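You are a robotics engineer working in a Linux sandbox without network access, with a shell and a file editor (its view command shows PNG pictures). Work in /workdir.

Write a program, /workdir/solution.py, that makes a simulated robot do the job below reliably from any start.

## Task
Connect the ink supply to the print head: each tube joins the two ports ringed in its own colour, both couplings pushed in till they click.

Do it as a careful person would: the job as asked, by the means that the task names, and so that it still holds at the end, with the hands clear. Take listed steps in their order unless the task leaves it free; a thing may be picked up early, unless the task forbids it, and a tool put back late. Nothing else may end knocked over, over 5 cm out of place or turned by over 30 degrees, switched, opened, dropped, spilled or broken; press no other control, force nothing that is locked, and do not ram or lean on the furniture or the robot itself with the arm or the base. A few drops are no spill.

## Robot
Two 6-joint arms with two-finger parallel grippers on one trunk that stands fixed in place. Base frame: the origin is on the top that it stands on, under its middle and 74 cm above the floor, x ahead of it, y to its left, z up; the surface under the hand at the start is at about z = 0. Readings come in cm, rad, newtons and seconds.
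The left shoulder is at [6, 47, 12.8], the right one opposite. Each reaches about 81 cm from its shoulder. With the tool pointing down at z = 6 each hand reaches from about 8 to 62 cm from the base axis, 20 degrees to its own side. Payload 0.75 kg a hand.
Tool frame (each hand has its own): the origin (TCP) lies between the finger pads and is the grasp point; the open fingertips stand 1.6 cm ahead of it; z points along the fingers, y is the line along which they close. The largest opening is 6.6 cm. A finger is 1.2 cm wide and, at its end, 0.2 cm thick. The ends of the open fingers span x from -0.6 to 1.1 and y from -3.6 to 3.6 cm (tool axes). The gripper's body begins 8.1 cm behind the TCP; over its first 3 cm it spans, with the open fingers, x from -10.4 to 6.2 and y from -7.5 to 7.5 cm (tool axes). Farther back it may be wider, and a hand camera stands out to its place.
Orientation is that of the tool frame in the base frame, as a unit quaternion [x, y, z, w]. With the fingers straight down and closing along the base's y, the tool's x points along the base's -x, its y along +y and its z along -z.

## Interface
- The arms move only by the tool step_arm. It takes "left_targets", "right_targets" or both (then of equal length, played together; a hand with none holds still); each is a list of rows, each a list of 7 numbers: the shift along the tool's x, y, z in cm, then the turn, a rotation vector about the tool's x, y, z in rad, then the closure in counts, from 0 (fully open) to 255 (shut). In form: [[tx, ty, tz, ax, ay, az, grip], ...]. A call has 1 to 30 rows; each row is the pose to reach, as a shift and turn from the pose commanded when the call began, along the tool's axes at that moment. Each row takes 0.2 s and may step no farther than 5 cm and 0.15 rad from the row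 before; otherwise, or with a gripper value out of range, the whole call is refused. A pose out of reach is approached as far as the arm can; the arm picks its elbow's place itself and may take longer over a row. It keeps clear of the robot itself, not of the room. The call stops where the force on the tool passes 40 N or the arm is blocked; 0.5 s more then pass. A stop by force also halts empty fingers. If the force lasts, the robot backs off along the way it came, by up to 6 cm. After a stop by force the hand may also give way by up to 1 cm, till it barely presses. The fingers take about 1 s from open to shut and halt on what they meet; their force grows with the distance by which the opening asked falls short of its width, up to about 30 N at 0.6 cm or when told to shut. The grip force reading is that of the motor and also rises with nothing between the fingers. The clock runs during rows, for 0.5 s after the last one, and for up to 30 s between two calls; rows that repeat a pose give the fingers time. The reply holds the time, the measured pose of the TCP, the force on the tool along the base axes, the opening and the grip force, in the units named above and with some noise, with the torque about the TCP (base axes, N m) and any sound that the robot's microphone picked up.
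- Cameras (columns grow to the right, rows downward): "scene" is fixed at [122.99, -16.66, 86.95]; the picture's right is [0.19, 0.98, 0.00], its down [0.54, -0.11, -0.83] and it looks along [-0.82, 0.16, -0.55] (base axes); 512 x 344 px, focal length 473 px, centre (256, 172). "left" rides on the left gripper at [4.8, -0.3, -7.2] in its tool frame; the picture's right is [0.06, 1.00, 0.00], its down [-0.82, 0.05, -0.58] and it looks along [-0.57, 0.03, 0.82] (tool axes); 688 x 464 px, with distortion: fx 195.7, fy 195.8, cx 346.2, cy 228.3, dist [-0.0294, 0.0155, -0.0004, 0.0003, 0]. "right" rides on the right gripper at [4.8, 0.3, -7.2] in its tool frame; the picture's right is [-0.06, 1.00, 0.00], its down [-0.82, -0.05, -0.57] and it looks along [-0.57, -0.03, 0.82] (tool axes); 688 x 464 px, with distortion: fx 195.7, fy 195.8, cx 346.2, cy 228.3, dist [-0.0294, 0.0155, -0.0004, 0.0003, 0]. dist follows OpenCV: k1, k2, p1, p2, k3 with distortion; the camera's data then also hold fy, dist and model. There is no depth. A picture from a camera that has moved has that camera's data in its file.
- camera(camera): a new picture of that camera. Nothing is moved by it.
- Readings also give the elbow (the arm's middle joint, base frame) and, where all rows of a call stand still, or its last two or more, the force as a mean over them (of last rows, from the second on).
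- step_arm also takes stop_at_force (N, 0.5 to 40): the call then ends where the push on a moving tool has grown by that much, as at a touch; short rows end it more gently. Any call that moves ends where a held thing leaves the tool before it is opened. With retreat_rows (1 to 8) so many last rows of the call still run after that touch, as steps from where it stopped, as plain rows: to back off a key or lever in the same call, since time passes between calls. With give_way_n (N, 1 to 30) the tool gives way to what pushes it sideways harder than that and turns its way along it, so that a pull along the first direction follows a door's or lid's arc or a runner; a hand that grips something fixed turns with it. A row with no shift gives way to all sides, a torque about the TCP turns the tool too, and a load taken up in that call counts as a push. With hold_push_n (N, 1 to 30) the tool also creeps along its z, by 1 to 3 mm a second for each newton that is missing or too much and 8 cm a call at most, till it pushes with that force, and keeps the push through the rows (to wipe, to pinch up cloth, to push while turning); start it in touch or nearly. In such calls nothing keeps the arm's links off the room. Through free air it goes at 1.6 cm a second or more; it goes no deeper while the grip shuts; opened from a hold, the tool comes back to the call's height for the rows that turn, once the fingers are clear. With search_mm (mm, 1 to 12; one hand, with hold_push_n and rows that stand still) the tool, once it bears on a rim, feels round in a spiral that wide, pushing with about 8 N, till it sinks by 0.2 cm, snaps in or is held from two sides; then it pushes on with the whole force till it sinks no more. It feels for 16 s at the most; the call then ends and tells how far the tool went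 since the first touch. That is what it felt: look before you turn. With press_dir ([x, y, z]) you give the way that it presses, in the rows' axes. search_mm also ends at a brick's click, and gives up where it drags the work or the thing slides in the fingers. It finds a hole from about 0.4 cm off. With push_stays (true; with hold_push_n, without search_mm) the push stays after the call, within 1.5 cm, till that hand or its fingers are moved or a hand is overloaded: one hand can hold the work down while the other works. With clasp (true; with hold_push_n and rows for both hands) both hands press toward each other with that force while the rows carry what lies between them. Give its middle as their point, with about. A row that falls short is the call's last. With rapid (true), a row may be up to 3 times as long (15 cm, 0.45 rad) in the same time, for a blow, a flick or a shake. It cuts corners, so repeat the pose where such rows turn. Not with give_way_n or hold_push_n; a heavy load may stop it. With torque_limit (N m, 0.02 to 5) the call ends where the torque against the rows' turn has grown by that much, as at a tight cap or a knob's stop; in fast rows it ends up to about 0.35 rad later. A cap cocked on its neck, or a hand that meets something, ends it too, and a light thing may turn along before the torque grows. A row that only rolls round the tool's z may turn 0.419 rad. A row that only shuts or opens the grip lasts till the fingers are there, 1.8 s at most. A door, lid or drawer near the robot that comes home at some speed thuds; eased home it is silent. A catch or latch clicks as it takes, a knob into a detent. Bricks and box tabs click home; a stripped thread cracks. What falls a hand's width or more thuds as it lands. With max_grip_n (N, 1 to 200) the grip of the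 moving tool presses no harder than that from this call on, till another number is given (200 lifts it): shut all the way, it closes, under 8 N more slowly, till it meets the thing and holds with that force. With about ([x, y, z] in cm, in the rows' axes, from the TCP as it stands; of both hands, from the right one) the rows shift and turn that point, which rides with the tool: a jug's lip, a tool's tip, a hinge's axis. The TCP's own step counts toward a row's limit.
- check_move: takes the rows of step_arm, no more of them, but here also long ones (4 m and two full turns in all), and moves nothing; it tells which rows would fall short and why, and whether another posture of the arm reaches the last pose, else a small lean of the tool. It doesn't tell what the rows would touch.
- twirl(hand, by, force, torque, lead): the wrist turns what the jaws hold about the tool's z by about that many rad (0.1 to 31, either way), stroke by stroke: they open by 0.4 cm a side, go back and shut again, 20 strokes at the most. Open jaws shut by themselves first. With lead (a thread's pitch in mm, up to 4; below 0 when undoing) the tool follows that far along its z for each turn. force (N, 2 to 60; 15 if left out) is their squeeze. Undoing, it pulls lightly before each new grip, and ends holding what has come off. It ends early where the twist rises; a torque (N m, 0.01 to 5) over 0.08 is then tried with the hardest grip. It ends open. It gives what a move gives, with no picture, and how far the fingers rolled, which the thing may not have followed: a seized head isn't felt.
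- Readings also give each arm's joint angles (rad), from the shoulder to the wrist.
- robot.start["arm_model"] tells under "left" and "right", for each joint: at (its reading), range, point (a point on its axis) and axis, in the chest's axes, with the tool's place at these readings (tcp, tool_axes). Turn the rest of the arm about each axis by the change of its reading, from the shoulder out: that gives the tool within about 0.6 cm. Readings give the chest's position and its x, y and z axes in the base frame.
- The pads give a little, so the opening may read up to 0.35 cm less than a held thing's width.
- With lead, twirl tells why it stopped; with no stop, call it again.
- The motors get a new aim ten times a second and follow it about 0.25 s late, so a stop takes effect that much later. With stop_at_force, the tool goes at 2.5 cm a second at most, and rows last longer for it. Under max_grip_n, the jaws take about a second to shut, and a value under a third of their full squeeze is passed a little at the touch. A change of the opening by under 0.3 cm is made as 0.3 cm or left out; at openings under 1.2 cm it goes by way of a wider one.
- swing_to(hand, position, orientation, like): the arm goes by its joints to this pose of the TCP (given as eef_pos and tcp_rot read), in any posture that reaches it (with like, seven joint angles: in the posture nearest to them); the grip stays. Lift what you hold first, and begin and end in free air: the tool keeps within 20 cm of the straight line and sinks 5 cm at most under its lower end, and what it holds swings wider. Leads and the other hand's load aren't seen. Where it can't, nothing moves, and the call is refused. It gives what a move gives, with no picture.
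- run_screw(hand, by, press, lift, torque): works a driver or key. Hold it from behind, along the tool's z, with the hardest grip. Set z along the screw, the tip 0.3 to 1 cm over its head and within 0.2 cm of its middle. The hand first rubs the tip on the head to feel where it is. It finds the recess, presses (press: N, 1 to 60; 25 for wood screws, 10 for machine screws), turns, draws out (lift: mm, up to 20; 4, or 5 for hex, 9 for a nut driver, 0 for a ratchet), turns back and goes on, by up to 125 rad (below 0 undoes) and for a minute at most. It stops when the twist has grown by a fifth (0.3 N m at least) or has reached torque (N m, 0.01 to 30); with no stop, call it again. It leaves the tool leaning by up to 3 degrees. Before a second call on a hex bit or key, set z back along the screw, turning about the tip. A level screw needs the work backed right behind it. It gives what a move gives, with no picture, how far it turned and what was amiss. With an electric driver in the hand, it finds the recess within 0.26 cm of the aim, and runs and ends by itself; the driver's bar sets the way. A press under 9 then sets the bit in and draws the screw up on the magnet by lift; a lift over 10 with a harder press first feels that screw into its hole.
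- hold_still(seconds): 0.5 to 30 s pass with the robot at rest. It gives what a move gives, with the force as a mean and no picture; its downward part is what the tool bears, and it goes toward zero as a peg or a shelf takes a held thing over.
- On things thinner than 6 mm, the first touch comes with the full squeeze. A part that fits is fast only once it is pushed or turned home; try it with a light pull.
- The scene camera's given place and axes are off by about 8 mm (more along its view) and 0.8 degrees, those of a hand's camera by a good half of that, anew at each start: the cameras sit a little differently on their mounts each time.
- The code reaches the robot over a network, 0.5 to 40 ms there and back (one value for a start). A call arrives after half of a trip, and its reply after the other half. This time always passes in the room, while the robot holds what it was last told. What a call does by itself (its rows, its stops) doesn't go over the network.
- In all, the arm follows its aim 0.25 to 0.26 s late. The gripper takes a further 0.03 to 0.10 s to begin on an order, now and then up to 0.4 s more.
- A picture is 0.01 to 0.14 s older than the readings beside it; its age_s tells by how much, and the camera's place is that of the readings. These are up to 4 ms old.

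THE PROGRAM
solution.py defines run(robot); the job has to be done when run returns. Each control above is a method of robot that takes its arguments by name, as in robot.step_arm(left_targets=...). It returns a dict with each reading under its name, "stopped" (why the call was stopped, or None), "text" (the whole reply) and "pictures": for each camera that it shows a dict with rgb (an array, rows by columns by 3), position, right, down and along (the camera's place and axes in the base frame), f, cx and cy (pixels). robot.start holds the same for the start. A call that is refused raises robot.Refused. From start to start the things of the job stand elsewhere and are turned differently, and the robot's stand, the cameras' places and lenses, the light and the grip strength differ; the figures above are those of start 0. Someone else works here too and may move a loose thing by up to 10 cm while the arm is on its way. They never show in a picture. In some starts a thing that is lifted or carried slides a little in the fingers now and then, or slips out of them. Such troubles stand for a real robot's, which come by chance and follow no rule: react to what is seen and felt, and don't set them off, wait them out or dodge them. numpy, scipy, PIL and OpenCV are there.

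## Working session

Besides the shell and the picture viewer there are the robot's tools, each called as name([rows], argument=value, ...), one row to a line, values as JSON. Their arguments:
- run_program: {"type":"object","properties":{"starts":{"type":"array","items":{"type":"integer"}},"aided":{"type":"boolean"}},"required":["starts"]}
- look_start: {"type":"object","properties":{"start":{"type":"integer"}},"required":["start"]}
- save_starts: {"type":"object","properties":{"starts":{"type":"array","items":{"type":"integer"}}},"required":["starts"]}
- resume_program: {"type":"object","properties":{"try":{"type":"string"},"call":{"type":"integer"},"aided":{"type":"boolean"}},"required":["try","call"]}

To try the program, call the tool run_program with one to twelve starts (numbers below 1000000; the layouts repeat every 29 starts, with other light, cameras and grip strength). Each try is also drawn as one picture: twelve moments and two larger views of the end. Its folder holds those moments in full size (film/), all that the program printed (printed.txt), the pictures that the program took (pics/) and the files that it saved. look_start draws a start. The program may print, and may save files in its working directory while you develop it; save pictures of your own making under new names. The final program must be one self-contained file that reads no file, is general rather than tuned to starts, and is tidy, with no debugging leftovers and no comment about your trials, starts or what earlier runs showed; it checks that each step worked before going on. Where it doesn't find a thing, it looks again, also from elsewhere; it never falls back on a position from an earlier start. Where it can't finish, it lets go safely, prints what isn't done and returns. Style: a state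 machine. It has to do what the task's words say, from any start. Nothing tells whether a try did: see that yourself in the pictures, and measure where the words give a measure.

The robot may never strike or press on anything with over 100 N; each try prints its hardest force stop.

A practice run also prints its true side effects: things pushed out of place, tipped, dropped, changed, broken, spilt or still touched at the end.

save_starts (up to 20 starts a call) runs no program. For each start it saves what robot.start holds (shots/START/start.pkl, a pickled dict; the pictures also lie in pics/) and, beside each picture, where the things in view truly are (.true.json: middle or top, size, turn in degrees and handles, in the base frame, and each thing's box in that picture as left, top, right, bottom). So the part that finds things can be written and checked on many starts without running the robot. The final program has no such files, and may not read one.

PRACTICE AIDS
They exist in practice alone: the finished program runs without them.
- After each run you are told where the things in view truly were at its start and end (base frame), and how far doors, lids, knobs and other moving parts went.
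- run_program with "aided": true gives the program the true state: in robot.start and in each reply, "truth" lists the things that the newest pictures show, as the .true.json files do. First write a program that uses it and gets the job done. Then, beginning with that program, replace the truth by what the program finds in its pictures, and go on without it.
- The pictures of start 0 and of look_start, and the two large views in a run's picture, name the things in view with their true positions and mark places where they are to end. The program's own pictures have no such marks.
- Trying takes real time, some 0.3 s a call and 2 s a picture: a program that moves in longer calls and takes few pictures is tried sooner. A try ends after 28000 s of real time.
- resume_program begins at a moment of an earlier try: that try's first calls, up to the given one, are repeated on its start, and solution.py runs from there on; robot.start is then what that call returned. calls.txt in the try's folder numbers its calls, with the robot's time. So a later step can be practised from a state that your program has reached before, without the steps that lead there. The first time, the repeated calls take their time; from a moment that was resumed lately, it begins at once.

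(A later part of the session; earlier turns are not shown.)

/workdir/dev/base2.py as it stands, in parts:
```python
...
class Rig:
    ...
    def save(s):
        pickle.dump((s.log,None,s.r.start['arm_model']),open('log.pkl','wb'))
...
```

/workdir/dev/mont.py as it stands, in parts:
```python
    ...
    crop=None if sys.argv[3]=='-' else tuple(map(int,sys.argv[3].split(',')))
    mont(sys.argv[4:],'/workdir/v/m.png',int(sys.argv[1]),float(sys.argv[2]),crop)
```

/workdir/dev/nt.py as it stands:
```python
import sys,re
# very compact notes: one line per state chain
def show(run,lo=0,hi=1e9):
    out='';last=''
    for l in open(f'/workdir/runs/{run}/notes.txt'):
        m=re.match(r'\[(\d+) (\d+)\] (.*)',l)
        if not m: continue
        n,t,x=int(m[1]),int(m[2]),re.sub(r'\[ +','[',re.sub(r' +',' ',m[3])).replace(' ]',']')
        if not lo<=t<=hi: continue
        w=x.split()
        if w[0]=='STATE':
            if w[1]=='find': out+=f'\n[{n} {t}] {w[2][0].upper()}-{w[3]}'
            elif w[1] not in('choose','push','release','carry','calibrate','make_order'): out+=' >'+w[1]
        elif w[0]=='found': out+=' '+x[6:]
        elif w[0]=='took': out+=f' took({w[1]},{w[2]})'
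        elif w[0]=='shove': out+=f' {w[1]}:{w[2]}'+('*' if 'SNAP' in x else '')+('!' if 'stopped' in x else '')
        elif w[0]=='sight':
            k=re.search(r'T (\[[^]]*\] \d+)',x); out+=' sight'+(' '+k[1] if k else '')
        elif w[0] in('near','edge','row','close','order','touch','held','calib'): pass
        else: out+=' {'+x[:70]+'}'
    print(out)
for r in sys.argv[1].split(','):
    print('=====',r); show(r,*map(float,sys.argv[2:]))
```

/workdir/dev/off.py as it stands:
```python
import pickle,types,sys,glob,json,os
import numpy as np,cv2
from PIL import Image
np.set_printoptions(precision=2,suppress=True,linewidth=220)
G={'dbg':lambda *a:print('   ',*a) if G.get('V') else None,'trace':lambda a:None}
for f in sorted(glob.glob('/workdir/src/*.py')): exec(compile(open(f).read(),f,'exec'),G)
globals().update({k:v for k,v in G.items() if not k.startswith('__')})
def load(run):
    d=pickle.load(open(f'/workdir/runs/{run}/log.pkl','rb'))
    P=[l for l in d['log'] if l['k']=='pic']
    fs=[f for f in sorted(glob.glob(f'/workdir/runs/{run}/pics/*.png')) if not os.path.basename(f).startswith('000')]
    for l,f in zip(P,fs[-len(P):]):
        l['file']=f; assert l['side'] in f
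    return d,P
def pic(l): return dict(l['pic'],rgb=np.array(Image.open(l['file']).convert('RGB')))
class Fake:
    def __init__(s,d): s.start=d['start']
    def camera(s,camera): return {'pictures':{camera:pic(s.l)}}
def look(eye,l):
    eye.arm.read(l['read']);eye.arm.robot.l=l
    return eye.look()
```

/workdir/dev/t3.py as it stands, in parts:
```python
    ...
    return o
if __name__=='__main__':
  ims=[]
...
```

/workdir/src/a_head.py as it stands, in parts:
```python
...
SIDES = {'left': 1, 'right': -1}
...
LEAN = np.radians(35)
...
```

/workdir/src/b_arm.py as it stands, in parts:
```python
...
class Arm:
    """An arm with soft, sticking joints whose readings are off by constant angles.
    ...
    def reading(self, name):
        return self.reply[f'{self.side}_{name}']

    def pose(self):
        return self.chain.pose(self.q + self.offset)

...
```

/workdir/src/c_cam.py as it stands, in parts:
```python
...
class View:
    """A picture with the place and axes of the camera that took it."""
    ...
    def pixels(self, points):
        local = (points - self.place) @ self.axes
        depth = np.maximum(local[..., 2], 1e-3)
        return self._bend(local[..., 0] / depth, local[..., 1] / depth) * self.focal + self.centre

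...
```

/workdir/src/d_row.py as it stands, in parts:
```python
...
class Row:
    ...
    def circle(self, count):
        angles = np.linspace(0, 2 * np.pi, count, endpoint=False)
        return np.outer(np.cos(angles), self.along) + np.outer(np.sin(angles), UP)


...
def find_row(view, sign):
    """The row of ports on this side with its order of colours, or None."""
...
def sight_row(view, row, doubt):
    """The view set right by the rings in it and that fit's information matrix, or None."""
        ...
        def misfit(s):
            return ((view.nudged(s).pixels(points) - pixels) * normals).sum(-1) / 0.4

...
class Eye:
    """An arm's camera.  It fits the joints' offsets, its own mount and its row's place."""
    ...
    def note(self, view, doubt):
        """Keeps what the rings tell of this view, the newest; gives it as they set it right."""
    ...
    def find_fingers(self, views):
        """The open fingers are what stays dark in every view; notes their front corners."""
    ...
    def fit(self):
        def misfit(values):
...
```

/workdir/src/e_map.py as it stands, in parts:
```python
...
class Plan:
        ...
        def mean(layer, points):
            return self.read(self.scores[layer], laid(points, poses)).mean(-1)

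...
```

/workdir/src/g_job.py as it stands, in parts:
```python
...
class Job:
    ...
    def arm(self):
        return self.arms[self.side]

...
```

```bash
cd /workdir && cat > dev/held.py <<'E'
# collect pictures with a held coupling and its true pose
import sys;sys.path.insert(0,'/workdir/dev')
from off import *
import re
def samples(runs):
    out=[]
    for run in runs:
        d,P=load(run); byn={l['n']:l for l in P}
        col=None
        for line in open(f'/workdir/runs/{run}/notes.txt'):
            m=re.match(r'\[(\d+) (\d+)\] (\w+) (.*)',line)
            if not m: continue
            if m[3]=='STATE': col=m[4].split()[-1]
            if m[3] in('sight','held') and int(m[1]) in byn:
                l=byn[int(m[1])]
                k=re.search(r'T \(?(\[[^]]*\]),? (\d+)',m[4])
                out.append(dict(run=run,l=l,colour=col,kind=m[3],centre=eval(k[1]) if k else None,tilt=int(k[2]) if k else None,d=d))
    return out
if __name__=='__main__':
    S=[s for s in samples(['017_start5','017_start34','017_start3','017_start4']) if s['kind']=='sight']
    ims=[]
    for s in S[:32]:
        im=pic(s['l'])['rgb']; cx=int(s['l']['pic']['cx'])
        c=cv2.resize(im[150:300,cx-35:cx+35],None,fx=3.4,fy=3.4,interpolation=cv2.INTER_CUBIC)
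        cv2.putText(c,'%s %s'%(s['tilt'],s['centre'][2] if s['centre'] else ''),(2,20),0,0.6,(255,255,0),2); ims.append(c)
    while len(ims)%8: ims.append(ims[0]*0)
    Image.fromarray(np.vstack([np.hstack(ims[i:i+8]) for i in range(0,len(ims),8)])).save('/workdir/v/m.png');print(len(S))
E
python3 dev/held.py
```

```text
Traceback (most recent call last):
  File "/workdir/dev/held.py", line 3, in <module>
    from off import *
  File "/workdir/dev/off.py", line 6, in <module>
    for f in sorted(glob.glob('/workdir/src/*.py')): exec(compile(open(f).read(),f,'exec'),G)
                                                     ~~~~^^^^^^^^^^^^^^^^^^^^^^^^^^^^^^^^^^^^
  File "/workdir/src/a_head.py", line 12, in <module>
    from scipy import ndimage
  File "/workdir/dev/nt.py", line 22, in <module>
    for r in sys.argv[1].split(','):
             ~~~~~~~~^^^
IndexError: list index out of range
```

View /workdir/v/m.png

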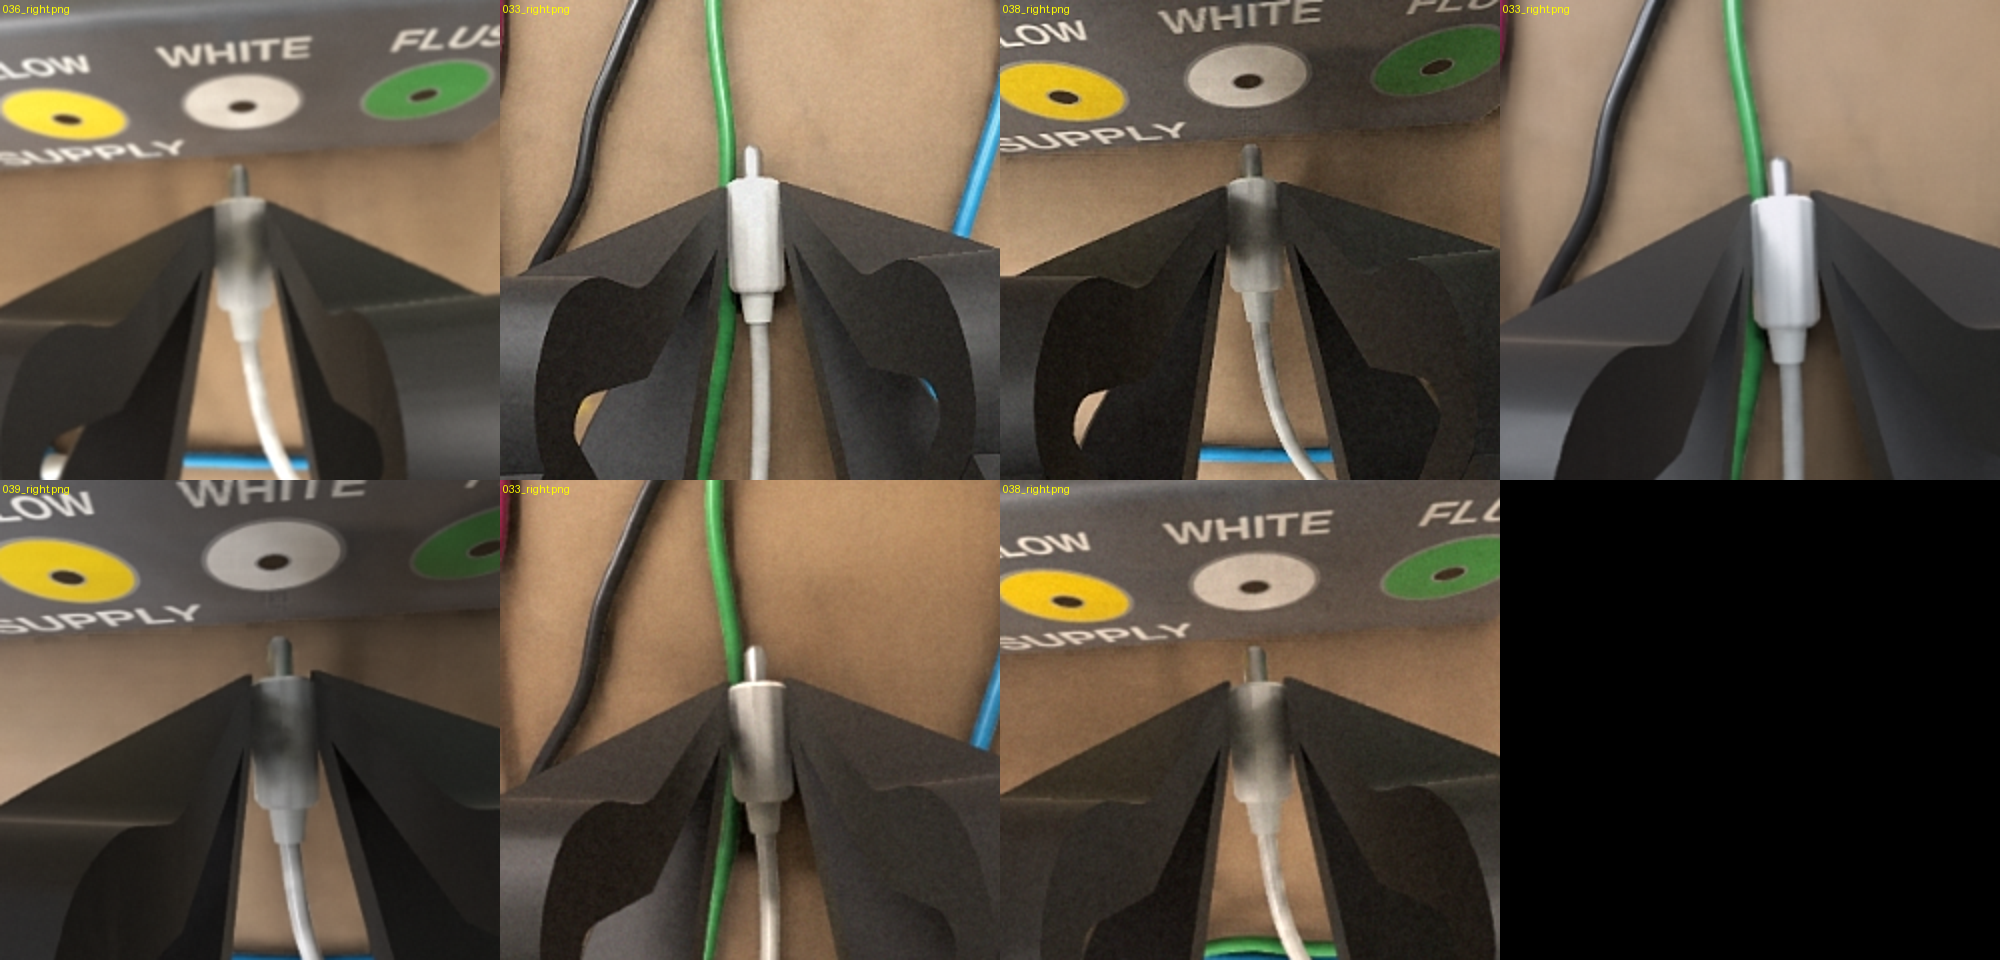

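```bash
cd /workdir && mv dev/nt.py dev/notes.py && python3 dev/held.py 2>&1 | tail -3
```

```text
31
```

View /workdir/v/m.png

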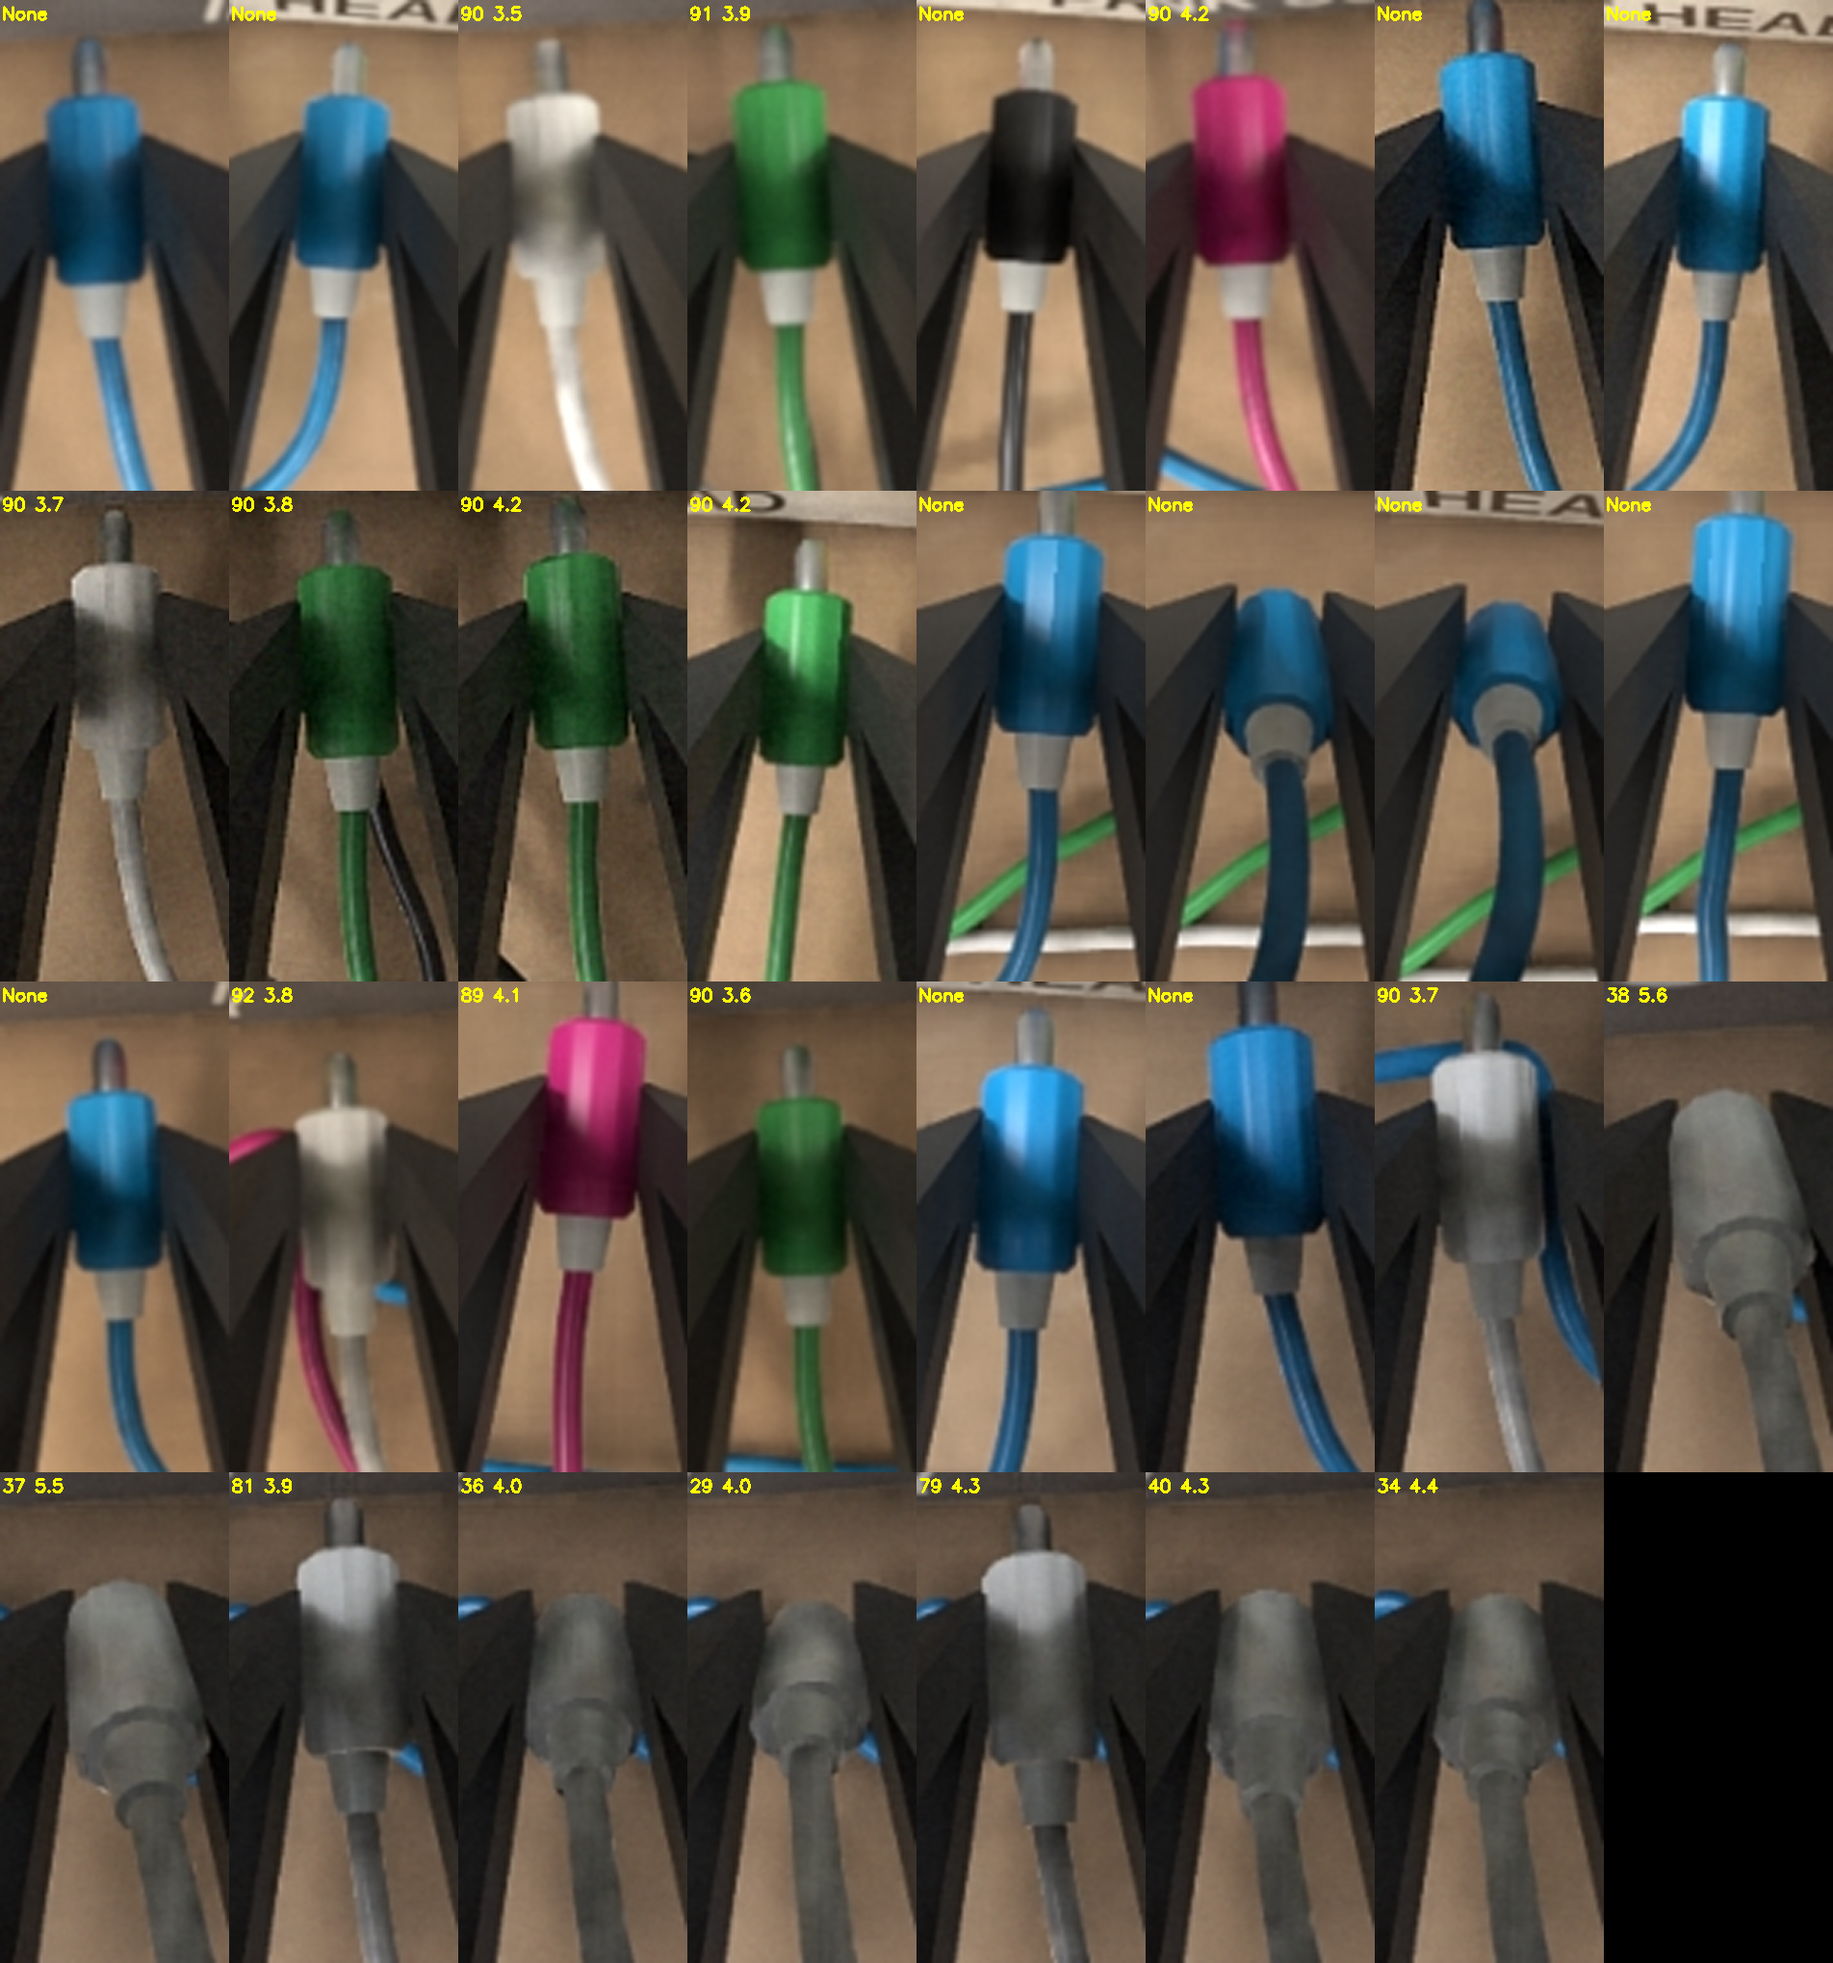

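```bash
cd /workdir && grep -h calib\  runs/017_start*/notes.txt; grep -h touch runs/017_start3/notes.txt | cut -c1-170 | head -5; cat dev/t1.py | head -40; cat dev/lay.py | head -30
```

```text
[17 22] calib 8 [ 0.11  0.55 -0.12 -1.74 -1.44  3.76] [-0.56 -0.11  0.01] [16.66 15.29  0.01] 0.73
[38 48] calib 8 [-0.04 -0.36  0.22  0.16  0.03 -1.33] [ 0.39  0.03 -0.41] [ 15.91 -16.58   0.  ] 0.75
[17 22] calib 8 [-0.06  0.26 -0.03  1.54  2.05 -1.04] [ 0.41  0.02 -0.59] [15.03 14.85 -0.  ] 0.79
[38 47] calib 8 [ 0.07  0.13 -0.38 -1.52 -1.54  0.48] [-0.4  -0.09 -0.13] [ 16.91 -16.71  -0.  ] 0.79
[17 21] calib 8 [-0.2   0.3   0.37  4.04 -0.13 -0.99] [-0.29  0.07  0.65] [15.26 14.49 -0.01] 0.68
[38 46] calib 8 [-0.14 -0.13 -0.52  1.73 -0.1   2.33] [-0.51 -0.18  0.57] [ 16.03 -16.26   0.01] 0.79
[17 22] calib 8 [-0.09  0.15 -0.42  1.21  2.17 -0.8 ] [ 0.39  0.04 -0.64] [15.27 14.87 -0.01] 0.95
[38 47] calib 8 [ 0.06  0.03 -0.4  -1.62 -1.57  0.48] [-0.01  0.2  -0.04] [ 16.96 -16.74  -0.  ] 0.57
[52 74] touch [-0.21 -0.16 -0.01] stopped in row 7 (left hand): the force on the tool changed by as much [0.2, -0.6, 3.1]
[62 91] touch [-0.11  0.14 -0.21] stopped in row 7 (left hand): the force on the tool changed by as much [0.4, 0.6, -1.3]
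[77 113] touch [ 0.05  0.04 -0.38] None [-0.5, -1.4, 8.0]
[127 180] touch [-0.16  0.07 -0.38] stopped in row 7 (left hand): the force on the tool changed by as much [-1.1, 1.8, -1.0]
[140 203] touch [-0.02 -0.04 -0.49] None [-1.4, -1.9, 7.4]
from off import *
import time
G['V']=1
for run in sys.argv[1:]:
    d,P=load(run)
    for s in SIDES:
        a=Arm(Fake(d),s);e=Eye(a);V=[];out=''
        t=time.time()
        for l in [l for l in P if l['side']==s][:8]:
            v=look(e,l);V.append(v)
            if e.row is None: e.row=find_row(v,a.sign)
            if e.row is None: print('none');continue
            r=e.note(v,1.0)
            out+=' -' if r is None else ' %.1f'%np.linalg.norm(r.place-v.place)
            if r is not None: e.fit()
        m0=e.mount.copy()
        e.find_fingers(V)
        v=look(e,l);p,R=a.pose();raw=View(v.picture);p0,R0=a.chain.pose(a.q)
        e.fit()
        print(run,s,out,'off',np.degrees(a.offset),'mount',m0[:3],e.mount[:3],np.degrees(e.mount[3:]),e.row.place,'rms %.2f'%e.misfit.std(),e.misfit[-4:],'t %.1f'%(time.time()-t))
import json,numpy as np
for s in range(29):
    T={}
    for c in('scene','left','right'):
        for t in json.load(open(f'shots/{s}/pics/000_{c}.true.json'))['things']:
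            T[t['name']+str(t['centre'])]=t
    out=[]
    for t in T.values():
        if t['name'].endswith('ink tube'):
            col=t['name'].split()[0]
            E=sorted({tuple(k) for k in t['corners']},key=lambda k:k[1])
            for e in (E[0],E[-1]):
                cs=[c for c in T.values() if c['name']==col+' coupling' and np.linalg.norm(np.array(c['centre'])-e)<3]
                if cs:
                    c=np.array(cs[0]['centre']);d=c-e
                    if c[0]<24.5: out.append('%s(%.1f,%.0f,h%.0f)'%(col[:3],c[0],c[1],np.degrees(np.arctan2(d[1],d[0]))))
                elif e[0]<24.5: out.append('%s[%.1f,%.0f]'%(col[:3],e[0],e[1]))
    print(s,' '.join(out))
```

```bash
cd /workdir && for r in 3 4 5 34; do echo == $r; grep -E "STATE pick|touch|sight" runs/017_start$r/notes.txt | sed -E 's/stopped in row ([0-9]).*muc(h)?/S\1/; s/\[ +/[/g; s/ +/ /g; s/ \]/]/g; s/^\[[0-9]+ [0-9]+\] //' | awk '/STATE pick/{printf "\n%s %s ",$3,$4;p=1;next} p==1&&/touch/{printf "%s ",$0;next} p==1&&/sight/{printf "%s",$0;p=0}'; echo; done
```

```text
== 3

left blue touch [0.05 0.04 -0.38] None [-0.5, -1.4, 8.0] sight [0.07 0.03 -0.08] 0.08 -1.40 [-0.11 0.12] T [21.7 16.8 4.4]
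left blue touch [-0.02 -0.04 -0.49] None [-1.4, -1.9, 7.4] sight [0.07 0.02 -0.07] 0.10 -1.44 [0.08 0.06] T [21.8 17. 4.3]
right blue touch [-0.01 0.04 -0.02] S6 [2.6, 5.5, 0.5] sight [-0.06 0.01 -0.01] -0.10 -1.73 [-0.05 0.07] T [22. -23.4 4.1]
right white touch [-0.03 0.01 0.05] S7 [-0.5, 0.2, -1.1] sight [-0.03 0.05 0.03] -0.15 -1.90 [-0.18 -0.24] T [20.0, -10.0, 3.8] 92 [22.1 -9.9 3.8]
left pink touch [0.02 0. -0.42] S7 [2.3, -3.6, 2.1] sight [0.13 0.1 -0.08] 0.00 -1.75 [0.16 -0.16] T [20.0, 5.7, 4.1] 89 [22.1 5.7 4.1]
right green touch [-0.17 -0.12 0.13] S7 [-4.1, -6.3, 0.8] sight [-0.16 -0.06 -0.22] -0.10 -1.97 [-0.21 -0.15] T [20.0, -5.6, 3.6] 90 [22.1 -5.6 3.6]
== 4

left blue touch [0.05 0.09 -0.56] None [0.7, -2.9, 4.3] sight [0.05 0.01 -0.06] -0.10 -1.60 [-0.16 0.04] T [21.9 16.7 4.3]
right blue touch [0.05 0.06 -0.11] S7 [1.8, 4.3, 1.4] sight [-0.01 -0.01 -0.02] 0.13 -1.57 [0.06 0.13] T [21.8 -23.2 4.2]
right white touch [-0.14 -0.04 -0.05] S4 [2.6, 5.7, -0.4] sight [-0.03 -0.07 -0.18] 0.23 -2.52 [-0.82 -0.28] T [20.8, -10.8, 3.7] 90 [22.8 -10.8 3.7]
right white touch [-0.19 -0.15 -0.02] S3 [1.2, 2.1, -1.8] sight [-0.07 -0.05 -0.21] 0.10 -1.41 [0.08 -0.02] T [19.4, -9.8, 3.9] 81 [21.5 -9.8 4.3]
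right white touch [-0.11 -0.19 -0.1] S6 [-2.0, -3.8, -0.3] sight [-0.04 -0.07 -0.21] 0.10 -1.57 [-0.18 0.15] T [19.6, -10.0, 4.3] 79 [21.7 -10. 4.7]
right white touch [-0.06 -0.13 -0.14] S7 [-1.5, -3.6, 0.1] 
== 5

right blue touch [-0.01 -0.08 -0.03] S6 [3.0, 6.6, 0.2] sight [-0.01 0. 0.03] 0.05 -1.48 [-0.14 0.06] T [21.7 -23.4 4.1]
left blue touch [0.01 -0.04 -0.1] S7 [-1.8, 2.5, 0.1] sight [-0.02 -0.01 -0.02] -0.07 -1.74 [0.02 -0.05] T [21.9 17. 3.9]
right white touch [-0.13 0.16 0.35] S4 [-2.4, -4.2, 1.0] sight [-0.01 -0. -0.05] 0.05 -1.57 [-0.03 -0.1] T [19.6, -9.9, 3.5] 90 [21.7 -9.9 3.5]
right green touch [-0.1 0.12 0.] S7 [3.3, 3.2, 0.2] sight [-0.02 0.05 -0.11] 0.03 -1.70 [-0.25 -0.07] T [19.8, -5.5, 3.9] 91 [21.9 -5.5 3.9]
left black touch [-0.12 -0.16 -0.11] S7 [-1.5, 2.5, -0.1] sight [-0.02 -0. -0.04] -0.07 -1.86 [0.18 -0.16] T [27.7 9.4 3.1]
right pink touch [-0.14 0.1 0.02] S7 [-3.5, -4.4, -1.0] sight [-0.04 0.01 -0.03] 0.15 -1.55 [-0.07 0.17] T [19.7, -18.9, 4.2] 90 [21.8 -18.9 4.2]
left pink touch [0.04 0.01 -0.09] S7 [0.0, -1.6, 0.1] 
== 34

right blue touch [0.01 0.03 -0.11] S7 [4.1, 7.6, 0.6] sight [-0.02 -0.04 -0.04] 0.00 -1.70 [0.15 0.23] T [22. -23.2 4.3]
left blue touch [-0.06 -0.09 -0.27] S7 [-0.1, -0.7, 0.7] sight [0.07 0.02 -0.03] -0.02 -1.45 [0.23 -0.01] T [21.7 17.2 4.1]
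right white touch [-0.22 0.16 0.28] S4 [2.0, 6.6, 0.9] sight [-0.03 -0.03 -0.19] -0.07 -1.70 [-0.03 0.19] T [19.7, -9.9, 3.7] 90 [21.7 -9.9 3.7]
right green touch [-0.09 -0.19 0.03] S3 [1.9, 3.0, -0.8] sight [-0.11 -0.14 -0.32] -0.07 -1.94 [0.06 0.1] T [19.9, -5.4, 3.8] 90 [22. -5.4 3.8]
right green touch [0.03 -0.05 -0.11] S7 [5.3, 7.9, 1.2] sight [-0.02 -0.02 -0.2] -0.02 -1.75 [0.07 0.26] T [19.9, -5.3, 4.2] 90 [21.9 -5.2 4.2]
left green touch [0.08 0.05 -0.28] S7 [1.8, -2.3, 1.1] sight [0.06 0. -0.04] -0.02 -1.66 [-0.06 0.05] T [19.8, 20.6, 4.2] 90 [21.9 20.6 4.2]
left black touch [0.07 -0.01 -0.35] S7 [8.2, -9.5, 0.7] 
```

```bash
cd /workdir && cat > dev/t7.py <<'E'
from off import *
ims=[]
for run in sys.argv[1:]:
    d,P=load(run)
    for s in SIDES:
        a=Arm(Fake(d),s);e=Eye(a);V=[]
        for l in [l for l in P if l['side']==s][:8]:
            v=look(e,l);V.append(v)
            if e.row is None: e.row=find_row(v,a.sign)
            if e.note(v,1.0) is not None: e.fit()
        m0=e.mount.copy();o0=a.offset.copy()
        e.find_fingers(V);e.fit()
        print(run,s,'before',np.degrees(o0),m0[:3],'after',np.degrees(a.offset),e.mount[:3],np.degrees(e.mount[3:]),e.misfit[-4:],l['read'][s+'_opening'])
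        im=np.mean([v.image for v in V],0).astype(np.uint8)
        row=[]
        for c in e.corners:
            x,y=c.round().astype(int); k=cv2.resize(im[y-18:y+18,x-18:x+18],None,fx=6,fy=6,interpolation=cv2.INTER_CUBIC)
            cv2.circle(k,tuple(((c-[x-18,y-18]+0.5)*6).astype(int)),3,(255,0,0),-1);row.append(k)
        ims.append(np.hstack(row))
Image.fromarray(np.vstack([np.hstack(ims[i:i+4]) for i in range(0,len(ims),4)])).save('/workdir/v/m.png')
E
cd dev && python3 t7.py 017_start3 017_start4 017_start5 017_start34
```

```text
017_start3 left before [ 0.08  0.86 -0.31 -1.73 -1.62  3.7 ] [-0.44 -0.02 -0.1 ] after [ 0.11  0.55 -0.12 -1.74 -1.44  3.76] [-0.56 -0.11  0.01] [ 0.27 -0.41 -0.21] [-0.22  0.41 -0.13 -0.12] 6.6
017_start3 right before [-0.02 -0.62  0.39  0.18  0.18 -1.25] [ 0.25  0.08 -0.34] after [-0.04 -0.36  0.22  0.16  0.03 -1.33] [ 0.39  0.03 -0.41] [-0.13  0.52 -0.09] [-0.03 -0.24 -0.23 -0.45] 6.6
017_start4 left before [-0.21  0.69  0.22  4.   -0.41 -1.14] [-0.2   0.1   0.41] after [-0.2   0.3   0.37  4.04 -0.13 -0.99] [-0.29  0.07  0.65] [-0.21  0.1  -0.03] [ 0.37 -0.09 -0.36 -0.25] 6.61
017_start4 right before [-0.13 -0.24 -0.47  1.72 -0.02  2.84] [-0.49 -0.13  0.66] after [-0.14 -0.13 -0.52  1.73 -0.1   2.33] [-0.51 -0.18  0.57] [ 0.09 -0.22  0.45] [-0.28 -0.48  0.01  0.81] 6.61
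017_start5 left before [-0.08 -0.37 -0.16  1.29  2.45 -0.43] [ 0.17  0.04 -0.43] after [-0.09  0.15 -0.42  1.21  2.17 -0.8 ] [ 0.39  0.04 -0.64] [ 0.01 -0.02 -0.22] [-0.31  0.14  0.3  -0.65] 6.61
017_start5 right before [ 0.06 -0.05 -0.34 -1.61 -1.53  0.51] [-0.06  0.21 -0.03] after [ 0.06  0.03 -0.4  -1.62 -1.57  0.48] [-0.01  0.2  -0.04] [-0.29  0.15 -0.01] [ 0.03 -0.16 -0.11 -0.15] 6.61
017_start34 left before [-0.09  0.19 -0.02  1.64  2.05 -1.21] [ 0.37  0.12 -0.54] after [-0.06  0.26 -0.03  1.54  2.05 -1.04] [ 0.41  0.02 -0.59] [ 0.67 -0.3   0.04] [-0.64 -0.1  -0.08  0.1 ] 6.6
017_start34 right before [ 0.05 -0.13 -0.32 -1.44 -1.37  0.58] [-0.44 -0.16  0.06] after [ 0.07  0.13 -0.38 -1.52 -1.54  0.48] [-0.4  -0.09 -0.13] [-0.67 -0.02  0.11] [-0.25  0.1   0.75  0.31] 6.6
```

View /workdir/v/m.png

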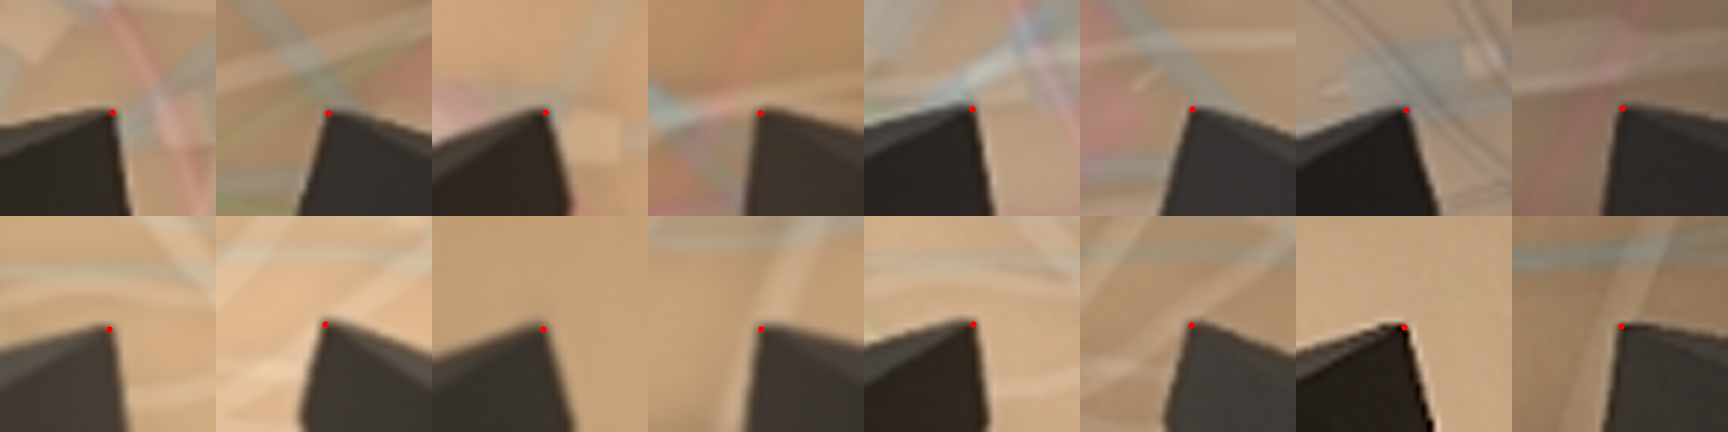

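```bash
cd /workdir && cat > dev/t8.py <<'E'
from held import *
import pickle as pk
def calibrated(run,side,cache={}):
    if (run,side) not in cache:
        d,P=load(run)
        a=Arm(Fake(d),side);e=Eye(a);V=[]
        for l in [l for l in P if l['side']==side][:8]:
            v=look(e,l);V.append(v)
            if e.row is None: e.row=find_row(v,a.sign)
            if e.note(v,1.0) is not None: e.fit()
        e.find_fingers(V);e.fit();cache[run,side]=e
    return cache[run,side]
def gather(runs):
    D=[]
    for s in samples(runs):
        e=calibrated(s['run'],s['l']['side']); v=look(e,s['l']); place,tool=e.arm.pose()
        seen=sight_row(v,e.row,0.15) if s['kind']=='sight' else None
        T=s['l']['truth']; port=place
        k=[np.array(k) for t in T if t['name']==s['colour']+' ink tube' for k in t['corners']]
        D.append(dict(run=s['run'],n=s['l']['n'],side=s['l']['side'],kind=s['kind'],colour=s['colour'],centre=s['centre'],tilt=s['tilt'],end=min(k,key=lambda k:np.linalg.norm(k-place)) if k else None,
          pic=dict(v.picture),place=v.place,axes=v.axes,tcp=place,tool=tool,seen=(seen[0].place,seen[0].axes) if seen else None,opening=e.arm.reading('opening'),row=e.row.place))
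    return D
if __name__=='__main__':
    D=gather(sys.argv[2:]); pk.dump(D,open(sys.argv[1],'wb')); print(len(D))
E
cd dev && python3 t8.py /workdir/v/held1.pkl 017_start3 017_start4 017_start5 017_start34 && cat > t9.py <<'E'
from off import *
D=pickle.load(open('/workdir/v/held1.pkl','rb'))
ims=[]
for s in [s for s in D if s['kind']=='sight'][:12]:
    v=View(s['pic'],s['place'],s['axes']); R=s['tool']
    m=s['tcp']+R@[0.17,0,1.3]; ah=R@[np.cos(LEAN),0,np.sin(LEAN)]; ac=R[:,1]
    a,b=np.meshgrid(np.arange(2.9,-2.9,-1/120),np.arange(-1,1,1/120),indexing='ij')
    im=cv2.remap(v.image,v.pixels(m+a[...,None]*ah+b[...,None]*ac).astype(np.float32),None,cv2.INTER_CUBIC)
    im=(255*(im.clip(0,255)/255)**0.7).astype(np.uint8)
    for k in range(-5,6): cv2.line(im,(0,int((2.9-k/2)*120)),(10 if k%2 else 22,int((2.9-k/2)*120)),(255,255,0),1)
    for k in range(-2,3): cv2.line(im,(int((1+k/4)*120),0),(int((1+k/4)*120),10),(255,255,0),1)
    ims.append(im)
Image.fromarray(np.vstack([np.hstack(ims[i:i+6]) for i in range(0,len(ims),6)])).save('/workdir/v/m.png')
E
python3 t9.py
```

```text
55
```

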